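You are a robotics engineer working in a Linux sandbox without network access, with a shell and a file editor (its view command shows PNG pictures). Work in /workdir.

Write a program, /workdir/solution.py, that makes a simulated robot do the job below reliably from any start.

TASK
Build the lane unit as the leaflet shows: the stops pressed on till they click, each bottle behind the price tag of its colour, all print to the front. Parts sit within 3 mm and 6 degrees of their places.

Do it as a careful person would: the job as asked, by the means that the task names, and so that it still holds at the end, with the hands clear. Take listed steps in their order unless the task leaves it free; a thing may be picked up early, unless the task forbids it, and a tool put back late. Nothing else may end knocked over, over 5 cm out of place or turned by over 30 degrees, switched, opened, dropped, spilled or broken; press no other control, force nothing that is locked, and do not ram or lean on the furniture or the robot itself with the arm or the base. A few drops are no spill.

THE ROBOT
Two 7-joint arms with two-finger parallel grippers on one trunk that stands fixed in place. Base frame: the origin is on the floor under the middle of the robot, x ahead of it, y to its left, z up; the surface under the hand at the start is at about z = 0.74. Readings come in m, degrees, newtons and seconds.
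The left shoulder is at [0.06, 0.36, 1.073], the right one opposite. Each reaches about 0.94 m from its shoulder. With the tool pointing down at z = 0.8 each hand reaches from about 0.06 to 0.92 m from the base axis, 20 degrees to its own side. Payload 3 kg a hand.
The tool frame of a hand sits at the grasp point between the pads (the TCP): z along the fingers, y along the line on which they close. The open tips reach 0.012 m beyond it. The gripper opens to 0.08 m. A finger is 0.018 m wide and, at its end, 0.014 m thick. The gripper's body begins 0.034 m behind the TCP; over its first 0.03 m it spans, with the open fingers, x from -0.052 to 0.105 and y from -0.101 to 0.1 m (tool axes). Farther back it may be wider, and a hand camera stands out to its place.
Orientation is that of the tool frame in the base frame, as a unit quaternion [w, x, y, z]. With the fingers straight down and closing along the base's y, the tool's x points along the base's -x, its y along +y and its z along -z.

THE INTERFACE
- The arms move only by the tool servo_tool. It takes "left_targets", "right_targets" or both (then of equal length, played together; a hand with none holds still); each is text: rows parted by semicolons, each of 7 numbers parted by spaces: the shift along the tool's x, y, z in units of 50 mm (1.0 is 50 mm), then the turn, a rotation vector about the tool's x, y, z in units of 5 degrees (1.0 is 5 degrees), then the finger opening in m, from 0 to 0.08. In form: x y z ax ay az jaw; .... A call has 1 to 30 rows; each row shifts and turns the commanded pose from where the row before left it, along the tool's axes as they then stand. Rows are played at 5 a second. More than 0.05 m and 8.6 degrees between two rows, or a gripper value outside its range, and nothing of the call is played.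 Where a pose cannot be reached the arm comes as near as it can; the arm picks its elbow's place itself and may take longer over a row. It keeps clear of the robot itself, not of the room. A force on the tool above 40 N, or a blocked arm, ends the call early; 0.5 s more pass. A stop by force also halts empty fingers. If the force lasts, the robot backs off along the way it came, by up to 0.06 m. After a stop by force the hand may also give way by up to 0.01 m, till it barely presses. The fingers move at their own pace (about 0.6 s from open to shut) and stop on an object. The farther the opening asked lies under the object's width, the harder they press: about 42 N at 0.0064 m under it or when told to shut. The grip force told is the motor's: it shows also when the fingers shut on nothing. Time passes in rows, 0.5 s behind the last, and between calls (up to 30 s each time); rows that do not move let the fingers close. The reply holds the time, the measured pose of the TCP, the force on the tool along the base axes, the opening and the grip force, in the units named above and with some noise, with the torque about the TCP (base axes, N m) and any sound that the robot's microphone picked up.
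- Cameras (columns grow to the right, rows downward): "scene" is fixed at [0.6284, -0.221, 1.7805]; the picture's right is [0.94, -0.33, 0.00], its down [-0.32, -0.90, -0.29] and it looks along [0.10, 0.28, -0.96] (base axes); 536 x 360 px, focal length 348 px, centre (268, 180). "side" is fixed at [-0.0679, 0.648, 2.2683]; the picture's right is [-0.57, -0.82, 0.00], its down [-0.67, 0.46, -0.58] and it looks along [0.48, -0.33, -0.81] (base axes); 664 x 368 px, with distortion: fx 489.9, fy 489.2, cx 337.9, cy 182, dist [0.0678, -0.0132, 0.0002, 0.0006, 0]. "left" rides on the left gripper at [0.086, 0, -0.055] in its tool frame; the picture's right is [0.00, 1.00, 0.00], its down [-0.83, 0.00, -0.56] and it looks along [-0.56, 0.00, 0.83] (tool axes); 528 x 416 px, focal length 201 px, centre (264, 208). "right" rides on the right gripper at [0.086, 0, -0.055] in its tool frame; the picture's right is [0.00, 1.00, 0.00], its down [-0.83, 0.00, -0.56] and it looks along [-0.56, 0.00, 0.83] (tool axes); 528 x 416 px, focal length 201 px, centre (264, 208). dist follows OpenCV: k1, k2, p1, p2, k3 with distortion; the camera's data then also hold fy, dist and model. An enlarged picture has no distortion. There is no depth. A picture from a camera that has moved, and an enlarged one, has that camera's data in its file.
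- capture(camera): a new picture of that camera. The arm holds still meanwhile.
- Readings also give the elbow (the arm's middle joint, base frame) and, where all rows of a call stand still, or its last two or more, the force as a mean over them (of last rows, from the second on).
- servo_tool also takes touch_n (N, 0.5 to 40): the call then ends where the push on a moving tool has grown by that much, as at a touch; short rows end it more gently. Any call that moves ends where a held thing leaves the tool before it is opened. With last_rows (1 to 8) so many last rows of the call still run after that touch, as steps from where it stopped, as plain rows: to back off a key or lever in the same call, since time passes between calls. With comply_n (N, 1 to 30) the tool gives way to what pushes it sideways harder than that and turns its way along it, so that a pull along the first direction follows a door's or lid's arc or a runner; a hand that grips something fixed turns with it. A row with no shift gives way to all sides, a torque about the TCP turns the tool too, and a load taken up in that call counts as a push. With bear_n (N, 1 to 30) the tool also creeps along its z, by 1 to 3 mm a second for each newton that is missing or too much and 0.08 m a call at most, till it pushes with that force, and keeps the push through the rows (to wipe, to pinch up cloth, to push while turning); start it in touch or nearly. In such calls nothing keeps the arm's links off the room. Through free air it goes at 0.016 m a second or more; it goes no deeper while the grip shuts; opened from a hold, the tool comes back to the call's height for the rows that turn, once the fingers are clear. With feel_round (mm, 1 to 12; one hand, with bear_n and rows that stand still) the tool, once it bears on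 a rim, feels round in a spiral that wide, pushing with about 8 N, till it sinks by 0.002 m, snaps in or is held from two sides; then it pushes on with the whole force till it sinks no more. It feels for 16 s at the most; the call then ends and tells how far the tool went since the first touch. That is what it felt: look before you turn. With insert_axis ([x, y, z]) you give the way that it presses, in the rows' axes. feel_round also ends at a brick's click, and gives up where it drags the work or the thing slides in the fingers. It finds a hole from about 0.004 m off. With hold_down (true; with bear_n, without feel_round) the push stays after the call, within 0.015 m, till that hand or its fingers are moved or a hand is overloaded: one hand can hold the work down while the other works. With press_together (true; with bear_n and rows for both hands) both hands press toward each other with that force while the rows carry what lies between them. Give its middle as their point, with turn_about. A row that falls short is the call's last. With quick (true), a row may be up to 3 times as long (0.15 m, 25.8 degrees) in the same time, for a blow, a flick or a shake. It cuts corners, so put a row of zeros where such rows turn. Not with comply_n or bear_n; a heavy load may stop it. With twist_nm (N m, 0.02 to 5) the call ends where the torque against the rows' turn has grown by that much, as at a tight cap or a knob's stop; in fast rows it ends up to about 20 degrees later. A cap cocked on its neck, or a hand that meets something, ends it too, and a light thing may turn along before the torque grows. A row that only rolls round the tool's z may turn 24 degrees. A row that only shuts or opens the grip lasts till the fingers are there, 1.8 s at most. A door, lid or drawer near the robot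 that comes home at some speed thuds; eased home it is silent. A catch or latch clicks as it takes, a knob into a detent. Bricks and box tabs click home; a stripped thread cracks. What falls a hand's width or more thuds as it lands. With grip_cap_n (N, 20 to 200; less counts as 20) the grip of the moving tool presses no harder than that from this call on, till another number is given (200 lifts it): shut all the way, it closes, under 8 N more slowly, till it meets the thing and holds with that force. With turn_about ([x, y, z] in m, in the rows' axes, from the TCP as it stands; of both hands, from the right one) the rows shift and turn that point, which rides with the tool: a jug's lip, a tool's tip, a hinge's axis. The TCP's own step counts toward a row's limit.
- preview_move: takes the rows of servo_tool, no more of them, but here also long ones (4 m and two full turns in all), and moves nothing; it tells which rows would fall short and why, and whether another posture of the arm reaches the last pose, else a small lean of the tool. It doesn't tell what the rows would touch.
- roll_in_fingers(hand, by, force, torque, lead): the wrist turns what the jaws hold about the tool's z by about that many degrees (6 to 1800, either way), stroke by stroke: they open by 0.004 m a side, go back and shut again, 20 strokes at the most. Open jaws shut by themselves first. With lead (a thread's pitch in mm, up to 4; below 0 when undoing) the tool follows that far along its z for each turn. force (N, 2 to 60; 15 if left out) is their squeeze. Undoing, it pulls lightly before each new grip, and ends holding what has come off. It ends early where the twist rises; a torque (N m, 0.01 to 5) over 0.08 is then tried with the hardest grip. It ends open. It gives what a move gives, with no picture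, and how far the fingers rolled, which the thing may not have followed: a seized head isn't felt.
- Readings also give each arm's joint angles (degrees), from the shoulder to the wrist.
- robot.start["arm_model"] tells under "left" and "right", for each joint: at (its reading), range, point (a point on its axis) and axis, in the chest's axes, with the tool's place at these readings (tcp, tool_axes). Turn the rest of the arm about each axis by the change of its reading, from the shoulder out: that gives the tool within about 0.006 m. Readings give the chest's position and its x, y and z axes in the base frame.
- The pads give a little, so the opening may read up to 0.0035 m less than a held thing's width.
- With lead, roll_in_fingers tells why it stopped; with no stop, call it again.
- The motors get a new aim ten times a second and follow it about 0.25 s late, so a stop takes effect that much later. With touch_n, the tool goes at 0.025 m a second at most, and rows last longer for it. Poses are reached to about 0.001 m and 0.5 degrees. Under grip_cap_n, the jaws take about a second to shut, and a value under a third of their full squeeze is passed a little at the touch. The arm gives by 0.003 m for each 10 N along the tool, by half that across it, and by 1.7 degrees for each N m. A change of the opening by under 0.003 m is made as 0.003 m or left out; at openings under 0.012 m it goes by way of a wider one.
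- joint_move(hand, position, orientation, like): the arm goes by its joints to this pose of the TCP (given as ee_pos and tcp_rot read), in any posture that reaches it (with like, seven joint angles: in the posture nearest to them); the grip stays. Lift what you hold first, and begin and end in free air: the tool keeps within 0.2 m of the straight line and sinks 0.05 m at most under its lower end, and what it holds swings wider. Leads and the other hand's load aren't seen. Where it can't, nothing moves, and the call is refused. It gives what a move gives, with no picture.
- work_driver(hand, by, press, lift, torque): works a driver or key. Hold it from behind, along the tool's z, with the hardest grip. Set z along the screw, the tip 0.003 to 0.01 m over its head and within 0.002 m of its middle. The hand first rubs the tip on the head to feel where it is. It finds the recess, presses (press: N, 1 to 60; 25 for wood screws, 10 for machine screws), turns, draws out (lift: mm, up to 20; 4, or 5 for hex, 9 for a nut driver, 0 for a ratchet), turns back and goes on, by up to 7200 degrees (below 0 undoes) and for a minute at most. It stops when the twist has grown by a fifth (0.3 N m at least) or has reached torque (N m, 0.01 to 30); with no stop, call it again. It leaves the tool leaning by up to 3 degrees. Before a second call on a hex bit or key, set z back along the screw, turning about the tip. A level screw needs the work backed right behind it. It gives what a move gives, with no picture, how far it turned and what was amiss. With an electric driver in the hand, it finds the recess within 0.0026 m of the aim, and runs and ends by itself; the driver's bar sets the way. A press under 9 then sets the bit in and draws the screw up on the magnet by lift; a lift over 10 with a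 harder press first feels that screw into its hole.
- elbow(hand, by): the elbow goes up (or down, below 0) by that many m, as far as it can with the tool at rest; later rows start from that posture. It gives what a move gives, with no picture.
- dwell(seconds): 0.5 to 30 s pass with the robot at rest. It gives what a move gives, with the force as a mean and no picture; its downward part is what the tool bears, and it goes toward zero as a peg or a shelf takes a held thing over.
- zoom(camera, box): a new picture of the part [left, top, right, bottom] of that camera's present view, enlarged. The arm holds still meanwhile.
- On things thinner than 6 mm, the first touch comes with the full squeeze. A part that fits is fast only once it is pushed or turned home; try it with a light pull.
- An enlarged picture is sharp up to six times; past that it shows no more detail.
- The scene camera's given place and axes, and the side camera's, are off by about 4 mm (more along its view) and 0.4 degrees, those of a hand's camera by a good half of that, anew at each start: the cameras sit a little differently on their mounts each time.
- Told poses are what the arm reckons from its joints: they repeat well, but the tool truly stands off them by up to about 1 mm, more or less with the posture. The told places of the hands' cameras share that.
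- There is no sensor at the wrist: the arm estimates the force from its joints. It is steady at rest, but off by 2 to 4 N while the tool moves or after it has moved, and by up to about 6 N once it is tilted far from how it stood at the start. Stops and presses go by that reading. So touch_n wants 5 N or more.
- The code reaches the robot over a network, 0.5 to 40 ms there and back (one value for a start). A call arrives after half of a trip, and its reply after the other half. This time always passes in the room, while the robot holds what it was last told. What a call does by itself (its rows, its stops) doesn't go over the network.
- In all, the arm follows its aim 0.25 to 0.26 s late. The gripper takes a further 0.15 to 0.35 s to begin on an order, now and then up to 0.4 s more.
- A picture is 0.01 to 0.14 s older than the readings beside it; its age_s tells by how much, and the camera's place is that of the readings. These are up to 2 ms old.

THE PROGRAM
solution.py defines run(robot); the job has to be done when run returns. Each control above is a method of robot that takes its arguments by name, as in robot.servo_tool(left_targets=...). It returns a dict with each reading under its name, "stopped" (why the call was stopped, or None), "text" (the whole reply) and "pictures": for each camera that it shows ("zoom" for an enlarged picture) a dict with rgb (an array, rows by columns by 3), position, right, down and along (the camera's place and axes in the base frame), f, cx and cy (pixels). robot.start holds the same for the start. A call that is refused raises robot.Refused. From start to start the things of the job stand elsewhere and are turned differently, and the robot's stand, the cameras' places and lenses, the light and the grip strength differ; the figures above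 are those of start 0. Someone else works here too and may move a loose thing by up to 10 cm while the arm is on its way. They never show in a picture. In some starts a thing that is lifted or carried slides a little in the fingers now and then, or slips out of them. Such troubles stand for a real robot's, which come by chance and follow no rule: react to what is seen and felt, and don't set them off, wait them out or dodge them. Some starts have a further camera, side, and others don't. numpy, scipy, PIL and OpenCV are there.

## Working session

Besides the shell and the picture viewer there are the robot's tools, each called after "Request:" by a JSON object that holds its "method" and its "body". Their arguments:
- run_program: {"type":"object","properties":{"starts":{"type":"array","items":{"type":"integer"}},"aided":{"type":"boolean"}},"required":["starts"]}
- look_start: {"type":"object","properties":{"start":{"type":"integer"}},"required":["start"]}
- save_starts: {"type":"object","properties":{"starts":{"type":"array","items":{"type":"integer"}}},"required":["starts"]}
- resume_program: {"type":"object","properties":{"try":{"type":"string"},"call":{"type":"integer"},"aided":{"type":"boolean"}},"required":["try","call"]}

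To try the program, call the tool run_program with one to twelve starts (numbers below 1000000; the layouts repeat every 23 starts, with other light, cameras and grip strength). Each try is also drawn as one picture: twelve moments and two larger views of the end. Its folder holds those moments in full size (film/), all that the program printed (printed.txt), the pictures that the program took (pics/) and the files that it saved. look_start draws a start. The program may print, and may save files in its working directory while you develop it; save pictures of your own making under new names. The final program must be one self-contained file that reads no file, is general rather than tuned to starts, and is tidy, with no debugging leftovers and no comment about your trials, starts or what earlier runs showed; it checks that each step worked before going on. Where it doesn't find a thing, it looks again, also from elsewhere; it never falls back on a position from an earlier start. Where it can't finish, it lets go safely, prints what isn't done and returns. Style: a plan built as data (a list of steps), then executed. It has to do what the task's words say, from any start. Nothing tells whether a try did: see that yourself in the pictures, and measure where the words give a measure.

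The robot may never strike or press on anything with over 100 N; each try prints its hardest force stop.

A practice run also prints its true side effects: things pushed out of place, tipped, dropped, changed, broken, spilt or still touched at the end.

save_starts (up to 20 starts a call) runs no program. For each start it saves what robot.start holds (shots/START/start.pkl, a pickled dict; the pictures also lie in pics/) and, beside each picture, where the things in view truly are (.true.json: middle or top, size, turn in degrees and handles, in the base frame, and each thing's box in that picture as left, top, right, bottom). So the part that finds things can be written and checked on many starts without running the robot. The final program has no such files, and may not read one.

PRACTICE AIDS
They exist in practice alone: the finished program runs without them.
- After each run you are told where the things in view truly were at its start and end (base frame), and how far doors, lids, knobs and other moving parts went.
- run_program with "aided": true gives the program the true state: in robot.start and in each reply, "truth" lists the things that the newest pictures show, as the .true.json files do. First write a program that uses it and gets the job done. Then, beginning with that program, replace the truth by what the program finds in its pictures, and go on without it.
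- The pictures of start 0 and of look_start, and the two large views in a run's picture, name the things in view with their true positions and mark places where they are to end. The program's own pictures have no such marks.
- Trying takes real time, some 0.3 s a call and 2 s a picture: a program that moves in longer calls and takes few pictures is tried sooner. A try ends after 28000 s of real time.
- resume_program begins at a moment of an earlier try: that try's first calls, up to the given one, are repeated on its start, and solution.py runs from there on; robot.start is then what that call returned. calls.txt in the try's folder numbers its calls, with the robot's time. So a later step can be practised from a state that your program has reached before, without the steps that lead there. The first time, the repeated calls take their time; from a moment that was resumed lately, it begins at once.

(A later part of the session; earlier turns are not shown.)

```bash
cd /workdir && cat /tmp/t36.py; echo ------; cat /tmp/t38.py; echo ------; cat dev/offline.py; echo ------; cat dev/hooks.py; ls runs/027_start53 | head -50
```

```text
import sys; sys.path.insert(0,'/workdir/dev')
from offline import *
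for f in ['027_start54/s471_check','027_start54/s496_check','027_start41/s409_check','027_start41/s417_check','027_start41/s423_check']:
    S,pics,t=load(f'/workdir/runs/{f}.pkl'); b=t.pose
    print(f,p_(b),'edge',f_(edge_support(pics,t,S.known(t))),'like',f_(likeness(pics,t,t.pose,S.known(t))),'need',2.5*t.shape.extent)
    for rough in (False,True):
        m,p=S.judge(t,pics,b,rough); print('   ',rough,f'{m:.1f}',p_(inv(b)@p),'edge',f_(edge_support(pics,t,S.known(t))),'like',f_(likeness(pics,t,t.pose,S.known(t))))
------
import glob,re,numpy as np
for f in sorted(glob.glob('/workdir/runs/0[12]*/log.txt')):
    for l in open(f):
        m=re.match(r'\[(\d+)\] in_hand (\S+) sup (\S+) .*slid \((.*?)\)\((.*?)\)',l)
        if m:
            t=np.array(m[4].split(),float); r=np.array(m[5].split(),float)
            if 4<np.linalg.norm(t)<40 or 6<np.linalg.norm(r)<90: print(f.split('/')[3],m[1],m[2],m[3],t,r)
------
import sys,pickle,time,json; sys.path.insert(0,'/workdir/dev')
from prog import *
import prog
a=np.radians(34.22)
MOUNT=shift(86,0,-55); MOUNT[:3,:3]=np.array([[0,1,0],[-np.cos(a),0,-np.sin(a)],[-np.sin(a),0,np.cos(a)]]).T
def draw(p,things,S=2,col=(255,0,255),gamma=0.8,rot=True):
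    im=cv2.resize(np.clip(255*(p.rgb/255)**gamma,0,255).astype(np.uint8),None,fx=S,fy=S,interpolation=cv2.INTER_CUBIC)
    for t in things:
        if t.pose is None: continue
        P,n,T,sp=outline(p,t,t.pose,[o for o in things if o is not t and o.pose is not None])
        if not len(P): continue
        for q,d,l in zip(P,T,sp):
            u=p.pixels(np.array([q-d*l*.25,q+d*l*.25]))*S-.5
            cv2.line(im,tuple((u[0]*16).astype(int)),tuple((u[1]*16).astype(int)),col,1,cv2.LINE_AA,4)
    return im[::-1,::-1] if rot else im
def sheet(ims,cols,out='/tmp/m.png'):
    h=max(i.shape[0] for i in ims); w=max(i.shape[1] for i in ims)
    ims=[np.pad(i,((0,h-i.shape[0]),(0,w-i.shape[1]),(0,0))) for i in ims]
    while len(ims)%cols: ims.append(ims[0]*0)
    cv2.imwrite(out,np.ascontiguousarray(np.vstack([np.hstack(ims[i:i+cols]) for i in range(0,len(ims),cols)])[...,::-1]))
NAMES={BASE:'base',STOP:'stop',DIVIDER:'divider',TAG:'tag',FENCE:'fence',BOARD:'board',BOTTLE:'bottle',LEAFLET:'leaflet'}
def yaw_of(T): return np.degrees(np.arctan2(-T[0,1],T[1,1]))
def err(t,truth):
    if t.pose is None: return 'NONE'
    c=[x for x in truth if NAMES[t.kind] in x['name']]
    if not c: return f'{t.pose[:3,3].round(0)} yaw {yaw_of(t.pose):.1f}'
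    x=min(c,key=lambda x:np.linalg.norm(np.array(x['centre'])*1000-t.middle))
    d=t.middle-np.array(x['centre'])*1000; dy=(yaw_of(t.pose)-x['yaw']-90+180)%360-180
    return f"{d.round(1)} "+(f"dyaw {dy:.1f}" if not x['tilt'] else f"lying up={t.pose[2,2]:.0f}")

import glob as _g
from PIL import Image as _I
def load(path):
    """scene, pictures, thing from a snapshot"""
    d=pickle.load(open(path,'rb')); folder=path.rsplit('/',1)[0]
    S=Scene(); al=[S.base,S.leaflet]+S.parts; S.top=np.array([d['top'].min(0),d['top'].max(0)],float)
    for t,v in zip(al,d['things']): t.pose,t.seat,t.sunk,t.faced,t.was=(*v,None)[:5]
    S.racks={al[k]:Thing(al[k].kind.holder,'table',T) for k,T in d.get('racks',{}).items()}
    pics=[]
    for p in d['pics']:
        calls=[int(l.split()[0]) for l in open(folder+'/calls.txt') if l.split()[-1] in ('zoom','capture')]
        files=sorted((x for x in _g.glob(folder+'/pics/*.png') if '/000_' not in x),key=lambda x:int(x.rsplit('/',1)[1].split('_')[0]))
        f=files[calls.index(p['n'])-len(calls)]
        j=json.load(open(f[:-4]+'.json')); j['rgb']=np.array(_I.open(f).convert('RGB'))
        q=Picture(j,p['pose'],[(hand_shape(o),T) for o,T in p['hands']],p['tone']); q.tool=p['tool']; pics.append(q)
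    return S,pics,None if d['thing'] is None else al[d['thing']]
def f_(v,n=1): return '('+' '.join(f'{x:.{n}f}' for x in np.ravel(v))+')'
def p_(T): return 'None' if T is None else f_(T[:3,3])+f_(rotvec(T))
------


# ================= dev hooks
import time as _time, traceback as _tb, pickle as _pk
_LOG=[None]; _T0=_time.time(); _N=[0]; _CELL=[None]
_NAMES={BASE:'base',STOP:'stop',DIVIDER:'divider',TAG:'tag',FENCE:'fence',BOARD:'board',BOTTLE:'bottle',LEAFLET:'leaflet'}
def log(*a):
    if _LOG[0] is None: _LOG[0]=open('log.txt','w')
    print(f'[{_N[0]}]',*a,file=_LOG[0],flush=True)
def _f(v,n=1): return '('+' '.join(f'{x:.{n}f}' for x in np.ravel(v))+')'
def _p(T): return 'None' if T is None else _f(T[:3,3])+_f(rotvec(T))
class _Robot:
    def __init__(s,r): s._r=r; s.start=r.start; s.Refused=r.Refused; s.truth={}
    def __getattr__(s,n):
        def f(**k):
            _N[0]+=1
            r=getattr(s._r,n)(**k)
            if 'truth' in r: s.truth=r['truth']
            if n=='servo_tool':
                h='left' if 'left_targets' in k else 'right'
                ex=[l for l in r['text'].split('\n') if l and not l.split(':')[0].endswith(('ee_pos','tcp_rot','force','torque','opening','angles','elbow','position','axes','time',"tool's z of"))]
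                opt={a:b for a,b in k.items() if not a.endswith('targets') and a!='insert_axis'}
                log('   ',h[0],f"t={r['time']}",k[h+'_targets'].count(';')+1,opt or '',_f(np.array(r[h+'_ee_pos'])*1000),'F',_f(r[h+'_ft_force']),'op',round(r[h+'_opening']*1000,1),'j',_f(r[h+'_joint angles'][:3],0),' | '.join(x.split('; the commanded')[0].replace('the force on the tool changed by as much as was asked','TOUCH') for x in ex))
            if n=='joint_move': log('joint_move',k['hand'],_f(r[k['hand']+'_joint angles'],0),r['stopped'])
            if n=='preview_move' and 'fall short' in r['text']: log('preview',r['text'][:170])
            return r
        return f
def _draw(p,things):
    im=np.clip(255*(p.rgb/255)**0.75,0,255).astype(np.uint8); im=cv2.resize(im,None,fx=1.5,fy=1.5,interpolation=cv2.INTER_CUBIC)
    for t in things:
        P,n,T,sp=outline(p,t,t.pose,[o for o in things if o is not t])
        for q,d,l in zip(P,T,sp):
            u=p.pixels(np.array([q-d*l*.2,q+d*l*.2]))*1.5-.5
            cv2.line(im,tuple((u[0]*16).astype(int)),tuple((u[1]*16).astype(int)),(255,0,255),1,cv2.LINE_AA,4)
    return im[::-1,::-1]
def _save(tag,pics):
    ims=[_draw(p,_CELL[0].scene.known()) for p in pics]
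    cv2.imwrite(f'o{_N[0]:03d}_{tag}.jpg',np.ascontiguousarray(np.hstack(ims)[...,::-1]),[1,88])
def _wrap(cls,name,after=None,before=None):
    o=getattr(cls,name)
    def f(self,*a,**k):
        c=before(self,*a,**k) if before else None
        r=o(self,*a,**k)
        if after: after(self,r,c,*a,**k)
        return r
    setattr(cls,name,f)
def _nm(t): return _NAMES[t.kind]+'/'+t.colour
def _scene(S):
    al=[S.base,S.leaflet]+S.parts
    return dict(things=[(t.pose,t.seat,t.sunk,t.faced,t.was) for t in al],top=S.top,racks={al.index(t):r.pose for t,r in S.racks.items()})
def _snap(S,pics):
    return _scene(S)|dict(pics=[dict(n=p.n,pose=p.pose,tool=p.tool,tone=p.table_tone,hands=p.hs) for p in pics])
def _dump(tag,S,pics,thing=None):
    d=_snap(S,pics); d['thing']=None if thing is None else ([S.base,S.leaflet]+S.parts).index(thing)
    _pk.dump(d,open(f's{_N[0]:03d}_{tag}.pkl','wb'))
def _lk(s,r,c,*a): r.n=_N[0]; r.hs=[(round(x.opening),x.pose) for x in (s,s.other)]
_wrap(Arm,'look',_lk)
_wrap(Arm,'calibrate',lambda s,r,c:log('calib',s.name,r,_p(inv(MOUNT)@s.mount)))
_wrap(Cell,'__init__',lambda s,r,c,*a:_CELL.__setitem__(0,s))
def _sup(S,t,pics):
    if t.pose is None: return 'LOST'
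    m,l=support(pics,t,S.known(t)); a,b=edge_support(pics,t,S.known(t)); return f'sup {m/max(l,1):.2f} e {a/max(b,1):.2f} len {l/t.shape.extent:.1f}'
def _tru(t):
    tr=_CELL[0].arms[0].robot.truth
    c=[x for x in (tr.get('things',[]) if isinstance(tr,dict) else tr) if _NAMES[t.kind] in x['name']]
    if not c or t.pose is None: return ''
    x=min(c,key=lambda x:np.linalg.norm(np.array(x['centre'])*1000-t.middle))
    return f"TRUTH d{_f(t.middle-np.array(x['centre'])*1000)} yaw {x.get('yaw')} tilt {x.get('tilt')}"
def _fi(s,r,c,t,p,h=()):
    log('find',_nm(t),_sup(s,t,p),_p(t.pose),'' if t.faced else 'UNFACED','' if t.pose is None or t.resting else 'ODD',f'{_time.time()-c:.0f}s',_tru(t) if t.was is not None else '')
    if t.was is not None and p: _save('find',p)
_wrap(Scene,"find",_fi,lambda s,t,p,h=():(_dump('find',s,p,t),_time.time())[1])
_wrap(Scene,'find_leaflet',lambda s,r,c,p:log('leaflet',_p(s.leaflet.pose)))
_wrap(Cell,'look_for',lambda s,r,c,t,p=():_save('survey',p) if len(t)>3 and p else None)
_wrap(Scene,'check',lambda s,r,c,t,p:(log('check',_nm(t),_sup(s,t,p),'moved',_p(None if t.pose is None else inv(c)@t.pose),_tru(t)),_save('check',p)),lambda s,t,p:(_dump('check',s,p,t),t.pose)[1])
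_wrap(Scene,'register',lambda s,r,c,p:log('register',bool(r),_sup(s,s.base,p),_p(s.base.pose),[_f(f.change,2) for f in (r or [])[1:]][1:],_tru(s.base)),lambda s,p:_dump('reg',s,p,next((a.load for a in _CELL[0].arms if a.load),None)))
_wrap(Scene,'in_hand',lambda s,r,c,t,p,f=():(log('in_hand',_nm(t),_sup(s,t,p),'slid',_p(inv(p[0].tool)@t.pose@inv(c)@p[0].tool),'on base',_p(inv(s.base.pose)@t.pose),'' if t.faced else 'UNFACED'),_save('hand',p)),lambda s,t,p,f=():(f or _dump('hand',s,p,t),t.pose)[1])
_wrap(Scene,'sits',lambda s,r,c,t,p:(log('sits',_nm(t),r,c,'->',_sup(s,t,p) if not r else '',_p(None if t.pose is None else inv(s.base.pose)@t.pose),_tru(t)),r or _save('sits',p)),lambda s,t,p:(_dump('sits'+str(s.parts.index(t)),s,p,t),s.known(),_sup(s,t,p))[2])
def _ds(m):
    if m is None: return 'NONE'
    g=m.grasp.pose; q=lambda S:'-' if S is None else f"lean{np.degrees(np.arccos(min(1,-S.tool(g)[2,2]))):.0f} r{m.arm.stretch(S.tool(g)):.0f} q{_f(m.arm.wrist_angles(S.tool(g)),0)}"+(f' askew{S.askew}' if S.askew else '')
    return f"{m.arm.name} {m.price:.0f} {_f(g[:3,3],0)} w{m.grasp.width} {q(m.start)} -> {q(m.end)} "+('final' if m.final else f'PASS {_f(m.passed.pose[:3,3],0)} w{m.passed.width}' if m.passed else 'via' if m.grasp.width else 'DRAG '+_f((m.end.pose-m.start.pose)[:2,3],0))
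_wrap(Planner,'route',lambda s,r,c,t,g:log('ROUTE',_nm(t),_ds(r),f'{_time.time()-c:.0f}s'),lambda *a:_time.time())
_wrap(Arm,'swing',lambda s,r,c,g:log('SWING',s.name,c,_f(s.joints,0)),lambda s,g:_f(s.joints,0)+_p(s.pose))
def _fl(s,r,c,*a,**k):
    S=_CELL[0].scene
    if s.load and S.base.pose is not None: log('  felt',r,'part on base',_p(inv(S.base.pose)@s.load.pose),'from',c)
_wrap(Arm,'feel',_fl,lambda s,*a,**k:_p(inv(_CELL[0].scene.base.pose)@s.load.pose) if s.load and _CELL[0].scene.base.pose is not None else None)
_PLAN=[None]
def _state():
    c=_CELL[0]; S=c.scene; al=[S.base,S.leaflet]+S.parts; st=c.arms[0].robot.start
    st={k:st[k] for k in ('arm_model','chest position')}|dict(pictures={a.name:{k:(v if k!='rgb' else np.shape(v)) for k,v in st['pictures'][a.name].items()} for a in c.arms})
    return _scene(S)|dict(start=st,n=_N[0],
      arms=[dict(mount=a.mount,told_mount=a.told_mount,table_tone=a.table_tone,jaw=a.jaw,grip=a.grip,width=a.width,load=a.load and al.index(a.load)) for a in c.arms])
def _restore(c,plan,d):
    S=c.scene; al=[S.base,S.leaflet]+S.parts; S.top=np.array([d['top'].min(0),d['top'].max(0)],float)
    S.racks={al[k]:Thing(al[k].kind.holder,'table',T) for k,T in d['racks'].items()}
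    for t,v in zip(al,d['things']):
        t.pose,t.seat,t.sunk,t.faced,t.was=v
        if t.seat is not None: t.seat=next(s.seat for s in plan if np.allclose(s.seat,t.seat))
    for a,v in zip(c.arms,d['arms']):
        a.__dict__.update(v); a.load=a.load and al[a.load]
    _N[0]=d['n']
_mp=make_plan
def make_plan():
    _PLAN[0]=_mp(); return _PLAN[0]
_do=Cell.install
def _install(cell,thing,seat):
    _pk.dump(_state(),open(f'state{_N[0]:03d}.pkl','wb'))
    log('=====',next(s.name for s in _PLAN[0] if s.seat is seat),f'{_time.time()-_T0:.0f}s')
    try: return _do(cell,thing,seat)
    except Trouble as e:
        log('TROUBLE',e); raise
Cell.install=_install
_STATE=None
_sv=Cell.survey
def _survey(s):
    if _STATE is None: return _sv(s)
    _restore(s,_PLAN[0],_STATE)
Cell.survey=_survey
_run=run
def run(robot):
    r=_Robot(robot)
    if _STATE:
        r.start=dict(r.start)|_STATE['start']
        for v in r.start['pictures'].values(): v['rgb']=np.zeros(v['rgb'],np.uint8)
    try: _run(r)
    except Exception:
        log(_tb.format_exc()); print(_tb.format_exc()[-700:])
    log('END',f'{_time.time()-_T0:.0f}s')
calls.txt
film
film.png
log.txt
o014_survey.jpg
o019_check.jpg
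o029_hand.jpg
o048_check.jpg
o061_hand.jpg
o072_check.jpg
o088_hand.jpg
o1003_find.jpg
o1006_find.jpg
o1012_find.jpg
o1025_find.jpg
o1031_find.jpg
o103_find.jpg
o1044_find.jpg
o1050_find.jpg
o1063_find.jpg
o1069_find.jpg
o106_check.jpg
o1081_find.jpg
o1086_check.jpg
o1086_find.jpg
o1099_find.jpg
o1110_find.jpg
o1118_find.jpg
o1129_find.jpg
o1134_check.jpg
o1134_find.jpg
o1148_find.jpg
o1154_find.jpg
o1169_find.jpg
o1175_find.jpg
o1188_find.jpg
o1194_find.jpg
o1207_find.jpg
o120_check.jpg
o1213_find.jpg
o1226_find.jpg
o1232_find.jpg
o123_check.jpg
o1243_find.jpg
o1248_check.jpg
o1248_find.jpg
o1261_find.jpg
o1273_find.jpg
o1281_find.jpg
o1296_find.jpg
```

```bash
cd /workdir && W=230 dev/lg 027_start53 44 140 | cut -c1-230 | head -110
```

```text
[45]     l t=77.2 5  (604.2 285.5 1003.1) F (-1.2 -0.4 1.3) op 80.0 j (-8 -1 13) 
[47]     r t=79.9 9  (645.8 -232.2 869.1) F (0.5 0.1 1.5) op 54.0 j (25 23 -12) 
[48] check stop/black sup 0.73 e 0.71 len 5.9 moved (0.0 0.2 -1.1)(-0.1 -0.0 -0.0) 
[48] check stop/black sup 0.79 e 0.97 len 5.0 moved (-1.3 -0.1 -0.0)(-0.0 -0.0 0.3) 
[49]     r t=81.2 2  (645.2 -231.0 841.6) F (0.6 -1.3 1.0) op 54.0 j (26 27 -14) 
[50]     r t=83.5 9 {'touch_n': 7} (644.2 -230.3 797.0) F (-0.4 -1.0 1.9) op 54.0 j (28 33 -16) 
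[51]     r t=84.2 1  (644.3 -230.2 796.9) F (0.0 -1.2 2.2) op 54.0 j (27 33 -15) 
[52]     r t=84.9 1  (644.2 -230.2 797.0) F (-0.5 -1.2 2.3) op 54.0 j (27 33 -15) 
[53]     r t=85.6 1  (644.7 -231.3 797.0) F (-0.6 -1.0 1.9) op 54.0 j (28 33 -16) 
[54]     r t=87.3 1  (644.5 -231.2 796.8) F (-0.6 -1.2 2.2) op 33.4 j (28 33 -16) 
[55]     r t=88.8 5 {'touch_n': 18} (644.2 -231.2 817.3) F (0.0 -1.0 -0.3) op 32.9 j (27 30 -15) 
[55]   felt False part on base (-108.6 -288.2 20.0)(0.1 -0.4 -32.1) from (-108.9 -287.8 -0.4)(0.0 -0.0 -32.1)
[57]     r t=92.7 13  (760.4 50.6 854.0) F (-1.0 0.0 1.0) op 32.9 j (28 56 5) 
[58]     r t=94.2 5 {'touch_n': 8} (759.8 50.1 831.0) F (0.0 -0.8 2.1) op 32.9 j (28 58 4) 
[58]   felt False part on base (8.1 0.3 33.7)(0.1 0.1 0.1) from (8.7 0.8 56.7)(0.1 0.1 0.1)
[61] register True sup 0.75 e 0.77 len 17.5 (764.6 50.0 740.4)(0.0 0.0 -0.1) ['(-0.26 0.39 -1.61 0.09 -0.11 0.05)'] 
[61] in_hand stop/black sup 0.47 e 0.37 len 7.9 slid (6.9 0.4 9.7)(-1.2 39.4 -1.0) on base (-34.0 1.0 26.9)(1.0 39.4 1.4) 
[62]     r t=96.9 2  (759.3 49.5 849.7) F (0.2 -0.6 0.0) op 32.9 j (28 56 5) 
[62] ROUTE stop/black right 3 (-18 -0 68) w34 - -> lean31 r633 q(-33 67 -57) via 1s
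[64]     l t=101.0 12  (600.1 450.9 1030.8) F (-0.3 -1.4 0.4) op 80.0 j (-18 2 8) 
[66]     r t=106.1 20  (601.8 73.0 807.0) F (0.2 -1.0 0.6) op 32.9 j (34 52 15) 
[67]     r t=107.3 8 {'touch_n': 7} (601.8 73.9 801.3) F (-1.3 -0.6 0.5) op 32.9 j (34 52 15) stopped in row 4 (right hand): TOUCH
[67]   felt True part on base (-129.3 -35.4 43.2)(-90.7 52.8 90.5) from (-129.0 -36.2 48.9)(-90.9 52.4 90.5)
[68]     r t=108.5 1  (601.4 73.3 801.7) F (-0.6 0.0 1.3) op 49.9 j (34 52 15) 
[69]     r t=110.2 6  (601.5 72.5 871.5) F (0.5 -0.2 0.1) op 49.9 j (33 45 16) 
[69] ROUTE stop/black right 13 (-13 0 54) w34 lean50 r663 q(-46 83 -52) -> lean40 r642 q(-51 27 75) final 0s
[71]     r t=112.2 6  (581.5 108.2 870.1) F (-0.4 -0.2 1.1) op 53.9 j (47 56 10) 
[72] check stop/black sup 0.53 e 0.50 len 4.4 moved (-0.0 -4.6 7.3)(2.9 -0.0 -0.0) 
[74]     r t=113.8 4  (609.1 61.2 870.3) F (-0.1 -1.1 0.6) op 53.9 j (43 51 9) 
[75]     r t=115.1 4  (611.6 72.1 813.1) F (0.3 -0.6 2.0) op 53.9 j (44 62 8) 
[76]     r t=117.6 10 {'touch_n': 7} (610.5 71.8 768.4) F (-0.4 -1.0 1.2) op 53.9 j (45 66 8) 
[77]     r t=118.3 1  (611.1 72.2 768.1) F (-0.5 -1.0 1.0) op 53.9 j (45 67 8) 
[78]     r t=119.0 1  (611.2 71.3 767.9) F (0.2 -0.9 0.7) op 53.9 j (45 67 8) 
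[79]     r t=120.8 1  (611.1 71.0 767.9) F (0.4 -1.5 1.0) op 34.0 j (45 67 8) 
[80]     r t=122.3 5 {'touch_n': 18} (611.3 71.0 788.3) F (-0.3 -1.1 -0.2) op 34.0 j (45 64 8) 
[80]   felt False part on base (-129.3 -27.5 34.8)(-88.2 54.8 88.5) from (-128.9 -26.9 14.5)(-88.6 54.4 88.5)
[82]     r t=128.7 24  (760.2 50.0 852.2) F (0.8 -0.1 -0.9) op 34.0 j (37 53 -9) 
[84]     l t=132.0 14  (549.3 234.9 1003.2) F (-1.5 0.3 1.5) op 80.0 j (10 -9 8) 
[85]     r t=133.7 6 {'touch_n': 8} (760.3 50.0 827.0) F (-0.3 0.0 -0.2) op 34.0 j (38 56 -10) 
[85]   felt False part on base (8.7 -0.0 32.6)(-0.0 -0.0 -0.2) from (8.4 0.6 57.7)(0.0 -0.2 0.4)
[88] register True sup 0.75 e 0.77 len 15.7 (764.6 49.9 740.3)(-0.0 0.0 -0.0) ['(-0.69 0.28 -1.76 0.05 -0.02 0.09)'] 
[88] in_hand stop/black sup 0.79 e 0.72 len 4.4 slid (-7.8 0.1 -9.6)(1.1 0.1 0.4) on base (8.7 -0.8 45.1)(-0.5 -0.0 -1.2) 
[89]     r t=136.5 2  (759.4 49.7 846.5) F (1.3 -1.0 -0.1) op 34.0 j (37 54 -10) 
[89] ROUTE stop/black right 40 (-13 0 42) w34 - -> lean40 r517 q(104 19 -127) via 1s
[91]     r t=139.3 13  (688.4 110.0 842.3) F (0.2 -0.2 0.7) op 0.0 j (36 51 -5) stopped in row 6 (right hand): the held thing left the tool
[91] TROUBLE the part slipped out of the fingers
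[92]     r t=142.4 13 {'touch_n': 15} (688.7 110.0 901.6) F (1.6 -1.0 -0.4) op 0.0 j (31 44 2) 
[92] ===== left stop 415s
[94]     r t=147.4 21  (601.7 -450.4 1030.1) F (-0.9 -0.2 1.2) op 0.0 j (-21 3 12) 
[96]     l t=149.5 7  (657.5 165.9 949.4) F (-1.3 0.4 1.2) op 80.0 j (7 18 10) 
[99]     l t=153.3 16  (657.0 64.3 950.7) F (-0.5 0.1 -0.4) op 80.0 j (37 27 -10) 
[102]     l t=155.9 10  (633.6 114.9 950.7) F (-1.0 -1.1 0.0) op 80.0 j (25 17 -1) 
[103] find stop/black sup 0.72 e 0.66 len 18.6 (672.7 104.7 755.0)(1.1 -90.0 1.1)   5s 
[103] ROUTE stop/black left 38 (10 0 15) w30 lean25 r513 q(46 15 70) -> lean50 r628 q(41 84 -42) via 2s
[105]     l t=165.8 7  (657.7 103.5 870.4) F (-1.3 -0.5 0.2) op 50.0 j (34 28 -13) 
[106] check stop/black sup 0.92 e 0.87 len 6.3 moved (-0.0 -0.2 -0.4)(-0.1 0.0 -0.0) 
[107]     l t=167.6 5  (657.2 105.1 809.8) F (-2.2 -1.6 0.6) op 50.0 j (36 37 -15) 
[108]     l t=168.3 1  (658.2 104.3 809.9) F (-1.9 -1.3 0.2) op 50.0 j (36 37 -15) 
[109]     l t=170.6 9 {'touch_n': 7} (657.8 104.7 765.5) F (-1.0 -1.3 -0.2) op 50.0 j (38 44 -17) 
[110]     l t=171.3 1  (658.2 104.2 764.6) F (-1.1 -1.0 -0.1) op 50.0 j (38 44 -16) 
[111]     l t=172.9 1  (658.1 103.9 764.8) F (-1.2 -0.8 -0.6) op 30.0 j (38 44 -17) 
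[112]     l t=174.4 5 {'touch_n': 18} (658.3 103.5 784.7) F (-0.8 -1.0 -1.2) op 30.0 j (38 41 -17) 
[112]   felt False part on base (-91.4 53.8 34.4)(1.3 -90.1 0.9) from (-91.6 54.5 14.7)(1.1 -90.0 1.1)
[114]     l t=178.7 18  (619.4 75.0 791.4) F (0.5 -3.6 -0.9) op 30.0 j (37 52 2) 
[115]     l t=180.9 8 {'touch_n': 7} (619.5 75.0 761.2) F (1.7 -2.3 1.0) op 30.0 j (37 56 2) stopped in row 8 (left hand): TOUCH
[115]   felt True part on base (-144.2 30.5 3.8)(-13.2 -10.9 -99.0) from (-144.3 30.5 34.0)(-13.2 -11.0 -99.2)
[116]     l t=182.0 1  (619.5 75.0 761.1) F (1.7 -2.2 1.1) op 46.0 j (37 56 2) 
[117]     l t=183.8 6  (618.8 75.1 830.6) F (-0.1 -3.2 -0.3) op 46.0 j (37 48 3) 
[117] ROUTE stop/black left 1 (-13 0 54) w34 lean0 r537 q(-0 45 -75) -> lean0 r660 q(-0 64 20) final 0s
[119]     l t=186.3 10  (623.7 100.7 870.8) F (-0.9 0.1 1.3) op 54.0 j (8 29 18) 
[120] check stop/black sup 0.68 e 0.93 len 5.2 moved (11.4 0.4 -0.0)(-0.0 -0.0 1.6) 
[120] ROUTE stop/black left 1 (-13 0 54) w34 lean0 r541 q(-0 45 -73) -> lean0 r660 q(-0 64 20) final 0s
[122]     l t=187.7 3  (622.6 90.0 869.6) F (-1.1 -0.6 -0.2) op 54.0 j (8 30 18) 
[123] check stop/black sup 0.72 e 0.94 len 5.2 moved (0.5 -1.0 -0.0)(-0.0 -0.0 -2.2) 
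[124]     l t=189.0 3  (622.0 89.4 839.3) F (-1.5 -0.6 -0.6) op 54.0 j (9 33 18) 
[125]     l t=191.5 10 {'touch_n': 7} (621.8 89.7 794.1) F (-1.2 -0.6 0.2) op 54.0 j (10 38 16) 
[126]     l t=193.1 1  (621.8 89.9 794.0) F (-1.2 -0.7 0.1) op 34.0 j (10 38 16) 
[127]     l t=194.6 5 {'touch_n': 18} (621.9 89.3 813.9) F (-0.9 -1.4 -0.9) op 34.0 j (10 36 16) 
[127]   felt False part on base (-144.7 26.4 19.5)(0.4 -0.3 -100.3) from (-145.4 26.6 -0.4)(0.0 -0.0 -100.3)
[129]     l t=199.0 16  (759.9 106.9 851.3) F (-0.6 -0.4 -0.5) op 34.0 j (21 50 -2) 
[131]     r t=202.2 13  (638.7 -102.2 968.0) F (0.6 0.4 0.0) op 0.0 j (-5 16 31) 
[132]     l t=203.7 5 {'touch_n': 8} (760.4 106.2 827.0) F (-0.5 -0.5 0.9) op 34.0 j (21 53 -2) 
[132]   felt False part on base (8.4 56.4 32.7)(0.2 0.3 -0.2) from (8.1 56.5 57.4)(-0.3 0.1 0.4)
[135] register True sup 0.78 e 0.78 len 16.0 (764.6 50.0 739.7)(0.0 0.0 -0.0) ['(-0.33 -0.04 -0.57 0.00 0.02 -0.07)'] 
[135] in_hand stop/black sup 0.80 e 0.72 len 5.9 slid (-0.3 0.1 -0.1)(0.5 -0.5 -0.0) on base (9.5 56.1 32.9)(-0.2 -0.2 -0.2) 
[136]     l t=206.2 1  (759.8 105.5 826.6) F (-0.6 0.5 0.5) op 34.0 j (21 53 -2) 
[137]     l t=207.1 2 {'touch_n': 8} (760.7 106.2 818.9) F (-1.6 0.1 1.0) op 34.0 j (22 54 -2) 
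[137]   felt False part on base (9.2 56.4 25.2)(0.1 0.1 0.3) from (8.6 55.3 33.0)(-0.3 -0.2 -0.2)
[138]     l t=207.8 1  (759.2 106.4 820.1) F (-0.4 -0.6 -0.2) op 34.0 j (22 54 -2) 
[139]     l t=208.6 1  (759.9 105.5 818.8) F (-0.9 -0.7 0.6) op 34.0 j (22 54 -2) 
[140]     l t=209.3 1  (759.9 105.6 818.9) F (-0.8 -0.6 0.4) op 34.0 j (22 54 -2) 
```

```bash
cd /workdir && grep -n -E "=====|TROUBLE|ROUTE|find |heard|check stop" runs/027_start53/log.txt | cut -c1-200 | sed -n 18,60p
```

```text
27:[14] ROUTE stop/black right 1 (-13 0 54) w34 lean10 r475 q(-12 29 45) -> lean10 r670 q(-6 55 31) final 0s
30:[19] check stop/black sup 0.81 e 0.96 len 4.9 moved (1.0 -0.9 -0.0)(-0.0 -0.0 -1.5) 
31:[19] check stop/black sup 0.77 e 0.70 len 6.5 moved (0.0 0.6 1.1)(0.7 -0.0 -0.0) 
32:[19] check stop/black sup 0.92 e 0.97 len 5.2 moved (1.3 -0.4 0.0)(0.0 0.0 0.0) 
57:[41]     r t=72.6 12 {'touch_n': 33} (760.9 -5.6 808.2) F (-0.9 -0.4 1.4) op 34.0 j (22 59 8) heard: snap | stopped in row 9 (right hand): TOUCH
61:[43] ===== middle stop 345s
62:[43] ROUTE stop/black right 8 (-13 0 57) w34 lean20 r476 q(-36 26 80) -> lean20 r673 q(-15 47 41) final 0s
65:[48] check stop/black sup 0.73 e 0.71 len 5.9 moved (0.0 0.2 -1.1)(-0.1 -0.0 -0.0) 
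66:[48] check stop/black sup 0.79 e 0.97 len 5.0 moved (-1.3 -0.1 -0.0)(-0.0 -0.0 0.3) 
81:[62] ROUTE stop/black right 3 (-18 -0 68) w34 - -> lean31 r633 q(-33 67 -57) via 1s
88:[69] ROUTE stop/black right 13 (-13 0 54) w34 lean50 r663 q(-46 83 -52) -> lean40 r642 q(-51 27 75) final 0s
90:[72] check stop/black sup 0.53 e 0.50 len 4.4 moved (-0.0 -4.6 7.3)(2.9 -0.0 -0.0) 
106:[89] ROUTE stop/black right 40 (-13 0 42) w34 - -> lean40 r517 q(104 19 -127) via 1s
108:[91] TROUBLE the part slipped out of the fingers
110:[92] ===== left stop 415s
115:[103] find stop/black sup 0.72 e 0.66 len 18.6 (672.7 104.7 755.0)(1.1 -90.0 1.1)   5s 
116:[103] ROUTE stop/black left 38 (10 0 15) w30 lean25 r513 q(46 15 70) -> lean50 r628 q(41 84 -42) via 2s
118:[106] check stop/black sup 0.92 e 0.87 len 6.3 moved (-0.0 -0.2 -0.4)(-0.1 0.0 -0.0) 
131:[117] ROUTE stop/black left 1 (-13 0 54) w34 lean0 r537 q(-0 45 -75) -> lean0 r660 q(-0 64 20) final 0s
133:[120] check stop/black sup 0.68 e 0.93 len 5.2 moved (11.4 0.4 -0.0)(-0.0 -0.0 1.6) 
134:[120] ROUTE stop/black left 1 (-13 0 54) w34 lean0 r541 q(-0 45 -73) -> lean0 r660 q(-0 64 20) final 0s
136:[123] check stop/black sup 0.72 e 0.94 len 5.2 moved (0.5 -1.0 -0.0)(-0.0 -0.0 -2.2) 
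161:[147]     l t=216.4 10 {'touch_n': 26} (760.7 105.5 808.1) F (-3.7 0.5 2.4) op 34.0 j (21 55 -2) heard: snap | stopped in row 8 (left hand): TOUCH
165:[149] ===== middle stop 491s
166:[149] ROUTE stop/black right 46 (10 0 15) w30 lean35 r558 q(28 70 -145) -> lean47 r641 q(-19 98 -22) via 6s
169:[154] check stop/black sup 0.72 e 0.85 len 6.8 moved (0.0 -0.9 0.3)(0.0 -0.0 0.0) 
180:[163] ROUTE stop/black right 9 (-13 0 57) w34 lean20 r421 q(45 18 -82) -> lean20 r673 q(-14 47 41) final 0s
183:[168] check stop/black sup 0.95 e 0.98 len 5.2 moved (6.4 0.3 -0.0)(0.0 -0.0 -0.1) 
192:[176] TROUBLE the part slipped out of the fingers
194:[177] ===== middle stop 538s
201:[192] find stop/black sup 0.49 e 0.41 len 10.3 (773.8 50.5 753.5)(0.3 -0.6 -0.0)  ODD 3s 
206:[203] find stop/black sup 0.54 e 0.55 len 13.3 (773.3 50.7 753.8)(0.5 -0.1 0.4)  ODD 5s 
207:[203] ROUTE stop/black left 8 (-13 0 57) w34 lean5 r665 q(3 60 26) -> lean5 r665 q(2 60 25) final 0s
210:[208] check stop/black sup 0.70 e 0.63 len 3.7 moved (-9.5 2.6 19.0)(1.8 -6.4 1.3) 
211:[208] ROUTE stop/black left 5 (-13 0 57) w34 lean12 r634 q(10 50 33) -> lean5 r665 q(2 60 25) final 0s
213:[211] check stop/black sup 0.66 e 0.56 len 3.8 moved (1.1 -0.2 -7.8)(0.6 7.2 1.6) 
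229:[230] find base/slate sup 0.32 e 0.28 len 10.3 (880.6 100.6 740.0)(-0.0 0.0 82.0)   1s 
230:[230] ROUTE stop/black left 48 (-13 0 57) w34 - -> lean5 r536 q(4 40 34) via 1s
232:[232] TROUBLE the part slipped out of the fingers
234:[233] ===== middle stop 608s
240:[246] find stop/black sup 0.36 e 0.28 len 10.4 (685.3 -20.0 764.4)(-85.1 44.2 34.2)  ODD 10s 
247:[261] find stop/black sup 0.44 e 0.41 len 12.9 (620.5 -15.8 740.0)(0.0 0.0 177.0)   12s 
250:[267] find stop/black sup 0.45 e 0.35 len 15.6 (687.6 -18.0 760.8)(-83.4 41.5 36.6)  ODD 13s 
```

```bash
cd /workdir && sed -n 184,233p runs/027_start53/log.txt | cut -c1-220; grep -h "find base" runs/027*/log.txt | cut -c1-100 | head -30
```

```text
[169]     r t=255.1 2  (611.8 -327.0 841.6) F (0.4 -0.3 1.5) op 54.0 j (-9 21 14) 
[170]     r t=257.4 9 {'touch_n': 7} (612.0 -327.1 796.9) F (0.9 -1.2 0.2) op 54.0 j (-12 29 18) 
[171]     r t=259.0 1  (611.9 -327.0 796.8) F (1.2 -1.4 0.0) op 33.4 j (-12 29 18) 
[172]     r t=260.5 5 {'touch_n': 18} (612.0 -326.8 816.8) F (0.0 0.9 -0.7) op 33.4 j (-10 25 16) 
[172]   felt False part on base (-142.1 -369.1 20.0)(-0.5 0.0 39.8) from (-142.3 -369.0 0.3)(-0.0 -0.0 39.9)
[174]     r t=265.0 16  (759.7 50.1 856.7) F (0.4 -1.1 0.3) op 33.4 j (49 58 -26) 
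[175]     r t=266.7 6 {'touch_n': 8} (759.7 50.1 829.1) F (-0.1 -1.5 0.5) op 33.8 j (49 62 -25) 
[175]   felt False part on base (8.0 -0.0 32.3)(-0.1 0.0 -0.3) from (8.5 0.5 60.1)(0.3 -0.4 0.2)
[176] TROUBLE the part slipped out of the fingers
[177]     r t=268.1 13 {'touch_n': 15} (759.8 50.1 829.8) F (0.2 -1.9 0.6) op 0.0 j (48 62 -25) stopped in row 1 (right hand): the held thing left the tool
[177] ===== middle stop 538s
[179]     r t=273.3 22  (600.3 -450.1 1029.7) F (0.0 0.1 1.1) op 0.0 j (32 3 -42) 
[181]     l t=275.9 10  (730.1 100.8 949.9) F (-1.6 -0.4 0.9) op 42.0 j (27 33 -8) 
[184]     l t=279.5 15  (599.5 450.9 1029.6) F (-0.7 -1.2 -0.9) op 42.0 j (14 2 -24) 
[186]     r t=283.4 16  (728.8 -1.2 949.6) F (0.3 0.3 0.1) op 0.0 j (42 42 -19) 
[189]     r t=287.6 17  (602.1 -451.9 1029.5) F (-0.8 -0.6 1.4) op 0.0 j (32 4 -43) 
[191]     l t=291.3 15  (707.5 50.3 950.0) F (-1.9 0.2 -0.6) op 42.0 j (36 33 -12) 
[192] find stop/black sup 0.49 e 0.41 len 10.3 (773.8 50.5 753.5)(0.3 -0.6 -0.0)  ODD 3s 
[194]     l t=295.6 6  (710.8 27.7 974.2) F (-1.5 -0.4 0.1) op 42.0 j (41 35 -16) 
[197]     l t=299.4 16  (750.3 113.1 974.0) F (-1.5 -0.9 1.1) op 42.0 j (15 35 4) 
[200]     l t=302.6 13  (600.2 450.2 1029.4) F (-1.2 -0.2 0.6) op 42.0 j (4 2 -14) 
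[202]     r t=306.4 16  (751.4 -12.6 973.3) F (0.3 -0.7 -0.1) op 0.0 j (37 45 -18) 
[203] find stop/black sup 0.54 e 0.55 len 13.3 (773.3 50.7 753.8)(0.5 -0.1 0.4)  ODD 5s 
[203] ROUTE stop/black left 8 (-13 0 57) w34 lean5 r665 q(3 60 26) -> lean5 r665 q(2 60 25) final 0s
[205]     r t=313.4 16  (600.6 -450.7 1031.0) F (0.9 0.5 0.4) op 0.0 j (32 3 -42) 
[207]     l t=317.7 18  (761.2 50.2 868.8) F (-0.3 -2.2 0.2) op 42.0 j (26 50 -2) 
[208] check stop/black sup 0.70 e 0.63 len 3.7 moved (-9.5 2.6 19.0)(1.8 -6.4 1.3) 
[208] ROUTE stop/black left 5 (-13 0 57) w34 lean12 r634 q(10 50 33) -> lean5 r665 q(2 60 25) final 0s
[210]     l t=319.3 3  (744.4 48.3 873.5) F (-0.5 -0.6 0.2) op 42.0 j (30 45 -6) 
[211] check stop/black sup 0.66 e 0.56 len 3.8 moved (1.1 -0.2 -7.8)(0.6 7.2 1.6) 
[212]     l t=320.4 1  (752.9 47.8 867.0) F (-1.2 -1.3 -0.2) op 42.0 j (28 50 -4) 
[213]     l t=322.8 9 {'touch_n': 7} (753.4 49.8 821.4) F (-0.6 -0.1 0.0) op 42.0 j (28 55 -4) 
[214]     l t=323.6 1  (754.0 50.3 822.2) F (-1.2 -0.2 0.5) op 42.0 j (28 55 -4) 
[215]     l t=324.3 1  (753.0 50.0 822.6) F (-0.9 -0.6 -0.2) op 42.0 j (28 55 -4) 
[216]     l t=325.1 1  (753.8 49.7 822.0) F (-1.8 -0.3 -0.7) op 42.0 j (28 55 -4) 
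[217]     l t=326.7 1  (754.3 49.0 822.1) F (1.3 -2.2 0.8) op 32.9 j (28 55 -4) 
[218]     l t=328.4 6 {'touch_n': 18} (754.1 49.7 849.7) F (-0.2 -1.4 -15.8) op 32.9 j (28 52 -4) 
[218]   felt False part on base (1.4 3.4 52.8)(2.9 1.0 3.4) from (1.2 3.3 25.4)(2.8 0.6 3.6)
[220]     l t=329.6 3  (760.3 50.3 854.0) F (-1.3 -0.1 -16.2) op 32.9 j (26 51 -2) 
[222]     r t=332.6 12  (639.6 -136.2 968.4) F (0.4 -0.2 -0.1) op 0.0 j (47 14 -26) 
[223]     l t=334.1 5 {'touch_n': 8} (761.2 50.5 829.2) F (-0.8 -1.3 -13.8) op 32.9 j (25 54 -2) 
[223]   felt False part on base (9.7 0.6 32.5)(0.1 -0.1 -0.2) from (8.3 -0.5 57.4)(-0.0 -0.2 0.4)
[226] register False sup 0.21 e 0.22 len 14.5 (769.6 50.0 740.0)(0.0 0.0 -0.1) [] 
[227]     l t=338.5 7  (761.2 50.6 919.5) F (-1.2 -0.9 -15.7) op 32.9 j (25 46 -2) 
[229]     r t=341.3 11  (602.5 -198.1 1015.4) F (-0.5 1.3 0.1) op 0.0 j (56 1 -39) 
[230] find base/slate sup 0.32 e 0.28 len 10.3 (880.6 100.6 740.0)(-0.0 0.0 82.0)   1s 
[230] ROUTE stop/black left 48 (-13 0 57) w34 - -> lean5 r536 q(4 40 34) via 1s
[232]     l t=345.5 9  (623.4 40.1 829.9) F (-0.2 -0.8 -0.3) op 0.0 j (32 34 -2) stopped in row 8 (left hand): the held thing left the tool
[232] TROUBLE the part slipped out of the fingers
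[233]     l t=348.6 13 {'touch_n': 15} (623.9 40.6 889.8) F (-1.2 -1.1 -1.2) op 0.0 j (32 28 -2) 
[14] find base/slate sup 0.65 e 0.60 len 48.5 (764.0 99.8 740.0)(0.0 -0.0 0.0)   44s 
[14] find base/slate sup 0.60 e 0.55 len 50.0 (764.5 -49.9 740.0)(-0.0 0.0 0.1)   22s 
[14] find base/slate sup 0.64 e 0.59 len 50.1 (764.2 51.0 740.0)(-0.0 0.0 -0.1)   28s 
[230] find base/slate sup 0.32 e 0.28 len 10.3 (880.6 100.6 740.0)(-0.0 0.0 82.0)   1s 
[14] find base/slate sup 0.58 e 0.52 len 50.0 (765.8 -0.2 740.0)(0.0 0.0 0.0)   45s 
[14] find base/slate sup 0.58 e 0.52 len 50.1 (764.0 -51.6 740.0)(0.0 -0.0 -0.1)   44s 
[14] find base/slate sup 0.67 e 0.64 len 50.2 (764.4 49.4 740.0)(-0.0 0.0 -0.0)   47s 
[14] find base/slate sup 0.60 e 0.54 len 50.2 (763.4 50.6 740.0)(0.0 -0.0 0.0)   23s 
[14] find base/slate sup 0.60 e 0.55 len 49.9 (765.5 -0.3 740.0)(-0.0 0.0 0.0)   48s 
[14] find base/slate sup 0.67 e 0.63 len 50.2 (763.0 50.1 740.0)(0.0 0.0 -0.0)   53s 
[14] find base/slate sup 0.54 e 0.49 len 50.0 (763.4 50.3 740.0)(0.0 -0.0 -0.2)   47s 
[14] find base/slate sup 0.71 e 0.68 len 50.3 (764.7 -0.4 740.0)(-0.0 -0.0 -0.0)   26s 
[14] find base/slate sup 0.53 e 0.48 len 50.1 (762.6 50.9 740.0)(-0.0 0.0 0.1)   53s 
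```

```bash
cd /workdir && grep -h -B4 -A1 "heard: snap" runs/027*/log.txt | grep -E "felt" | awk '{print $0}' | cut -c1-140 | head -40
```

```text
[36]   felt False part on base (8.6 56.0 25.8)(0.4 0.2 -0.4) from (7.8 56.4 32.8)(-0.1 -0.2 0.2)
[37]   felt True part on base (9.0 56.1 15.6)(-0.1 -0.1 0.2) from (8.6 56.0 25.8)(0.4 0.2 -0.4)
[38]   felt True part on base (9.1 56.3 14.5)(0.1 -0.3 0.1) from (9.0 56.1 15.6)(-0.1 -0.1 0.2)
[69]   felt True part on base (8.8 -55.7 15.5)(-0.3 -0.0 -0.2) from (9.0 -56.2 26.1)(-0.0 -0.4 -0.1)
[70]   felt True part on base (8.9 -55.8 14.4)(-0.1 -0.3 -0.1) from (8.8 -55.7 15.5)(-0.3 -0.0 -0.2)
[126]   felt False part on base (9.3 -0.6 25.2)(0.0 -0.0 0.0) from (8.2 -0.2 33.7)(0.0 -0.0 0.0)
[128]   felt True part on base (8.8 0.3 16.3)(0.0 -0.0 0.0) from (8.4 0.0 25.5)(0.0 -0.0 0.0)
[129]   felt True part on base (8.7 0.3 15.0)(-0.1 -0.5 -0.3) from (8.8 0.3 16.3)(0.0 -0.0 0.0)
[34]   felt False part on base (8.9 -55.9 25.8)(-0.0 -0.2 -0.1) from (8.7 -55.8 32.9)(-0.1 -0.1 -0.1)
[36]   felt True part on base (8.8 -56.0 15.6)(0.3 -0.2 0.3) from (8.7 -56.1 25.7)(-0.1 -0.1 -0.1)
[37]   felt True part on base (9.2 -55.9 14.2)(0.1 -0.3 0.2) from (8.8 -56.0 15.6)(0.3 -0.2 0.3)
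[100]   felt False part on base (8.8 -0.0 26.0)(-0.1 0.2 0.0) from (7.7 -0.4 33.4)(-0.1 0.3 0.0)
[101]   felt True part on base (9.1 0.3 15.2)(0.3 -0.4 0.0) from (8.8 -0.0 26.0)(-0.1 0.2 0.0)
[102]   felt True part on base (9.2 0.0 14.1)(-0.0 -0.5 0.1) from (9.1 0.3 15.2)(0.3 -0.4 0.0)
[139]   felt False part on base (8.7 56.0 25.3)(0.1 -0.2 -0.1) from (8.8 56.2 32.8)(0.1 -0.2 -0.1)
[140]   felt True part on base (9.3 56.3 15.5)(-0.1 -0.3 -0.1) from (8.7 56.0 25.3)(0.1 -0.2 -0.1)
[141]   felt True part on base (9.0 55.9 14.3)(-0.1 -0.4 -0.1) from (9.3 56.3 15.5)(-0.1 -0.3 -0.1)
[39]   felt True part on base (9.1 -55.9 15.6)(-0.2 -0.2 -0.2) from (8.5 -56.1 25.8)(0.1 0.1 0.3)
[40]   felt True part on base (9.5 -55.8 15.5)(-0.3 -0.6 -0.3) from (9.1 -55.9 15.6)(-0.2 -0.2 -0.2)
[41]   felt True part on base (9.3 -55.6 14.3)(0.1 -0.6 -0.3) from (9.5 -55.8 15.5)(-0.3 -0.6 -0.3)
[146]   felt True part on base (8.7 55.9 16.0)(-0.2 -0.0 -0.3) from (8.0 55.6 25.1)(-0.2 -0.0 -0.3)
[147]   felt True part on base (9.7 55.3 14.5)(-0.3 -0.3 -0.2) from (8.7 55.9 16.0)(-0.2 -0.0 -0.3)
[38]   felt True part on base (8.7 -56.2 15.6)(-0.1 -0.1 0.2) from (8.4 -56.0 25.3)(-0.1 -0.1 0.2)
[39]   felt True part on base (8.9 -56.3 14.2)(0.1 -0.3 0.2) from (8.7 -56.2 15.6)(-0.1 -0.1 0.2)
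[65]   felt True part on base (8.5 -0.1 15.2)(0.0 0.2 0.2) from (8.6 -0.1 25.1)(0.1 0.2 -0.5)
[66]   felt True part on base (8.9 -0.4 13.8)(-0.1 -0.1 -0.1) from (8.5 -0.1 15.2)(0.0 0.2 0.2)
[99]   felt True part on base (9.0 55.9 15.9)(-0.3 -0.1 0.0) from (8.5 55.0 25.2)(-0.3 0.0 0.0)
[100]   felt True part on base (8.9 55.7 14.3)(-0.1 -0.4 -0.3) from (9.0 55.9 15.9)(-0.3 -0.1 0.0)
[34]   felt False part on base (8.9 -55.9 25.8)(-0.0 0.0 -0.0) from (9.1 -55.7 33.0)(0.2 -0.4 -0.0)
[36]   felt True part on base (8.3 -56.0 15.4)(-0.0 -0.1 -0.0) from (8.7 -55.9 25.8)(-0.0 0.0 -0.0)
[37]   felt True part on base (8.6 -55.6 14.3)(0.3 -0.1 -0.0) from (8.3 -56.0 15.4)(-0.0 -0.1 -0.0)
[65]   felt True part on base (8.6 55.8 15.3)(0.1 -0.1 -0.1) from (8.6 56.1 25.2)(-0.0 0.1 0.2)
[66]   felt True part on base (9.2 56.5 15.4)(-0.2 -0.2 -0.2) from (8.6 55.8 15.3)(0.1 -0.1 -0.1)
[67]   felt True part on base (9.3 56.3 14.0)(0.0 -0.5 -0.2) from (9.2 56.5 15.4)(-0.2 -0.2 -0.2)
[106]   felt False part on base (8.5 -0.2 25.1)(-0.0 -0.0 -0.3) from (9.1 0.1 32.5)(0.1 -0.1 0.2)
[107]   felt True part on base (8.9 0.4 15.6)(-0.1 -0.0 0.3) from (8.5 -0.2 25.1)(-0.0 -0.0 -0.3)
[108]   felt True part on base (9.0 0.1 14.1)(-0.1 -0.5 0.2) from (8.9 0.4 15.6)(-0.1 -0.0 0.3)
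[45]   felt True part on base (8.2 -55.8 15.1)(-0.1 0.1 -0.1) from (8.4 -55.2 25.7)(0.4 -0.1 0.2)
[46]   felt True part on base (9.1 -55.5 15.1)(-0.2 -0.4 -0.2) from (8.2 -55.8 15.1)(-0.1 0.1 -0.1)
[47]   felt True part on base (9.3 -55.8 14.1)(-0.1 -0.6 -0.2) from (9.1 -55.5 15.1)(-0.2 -0.4 -0.2)
```

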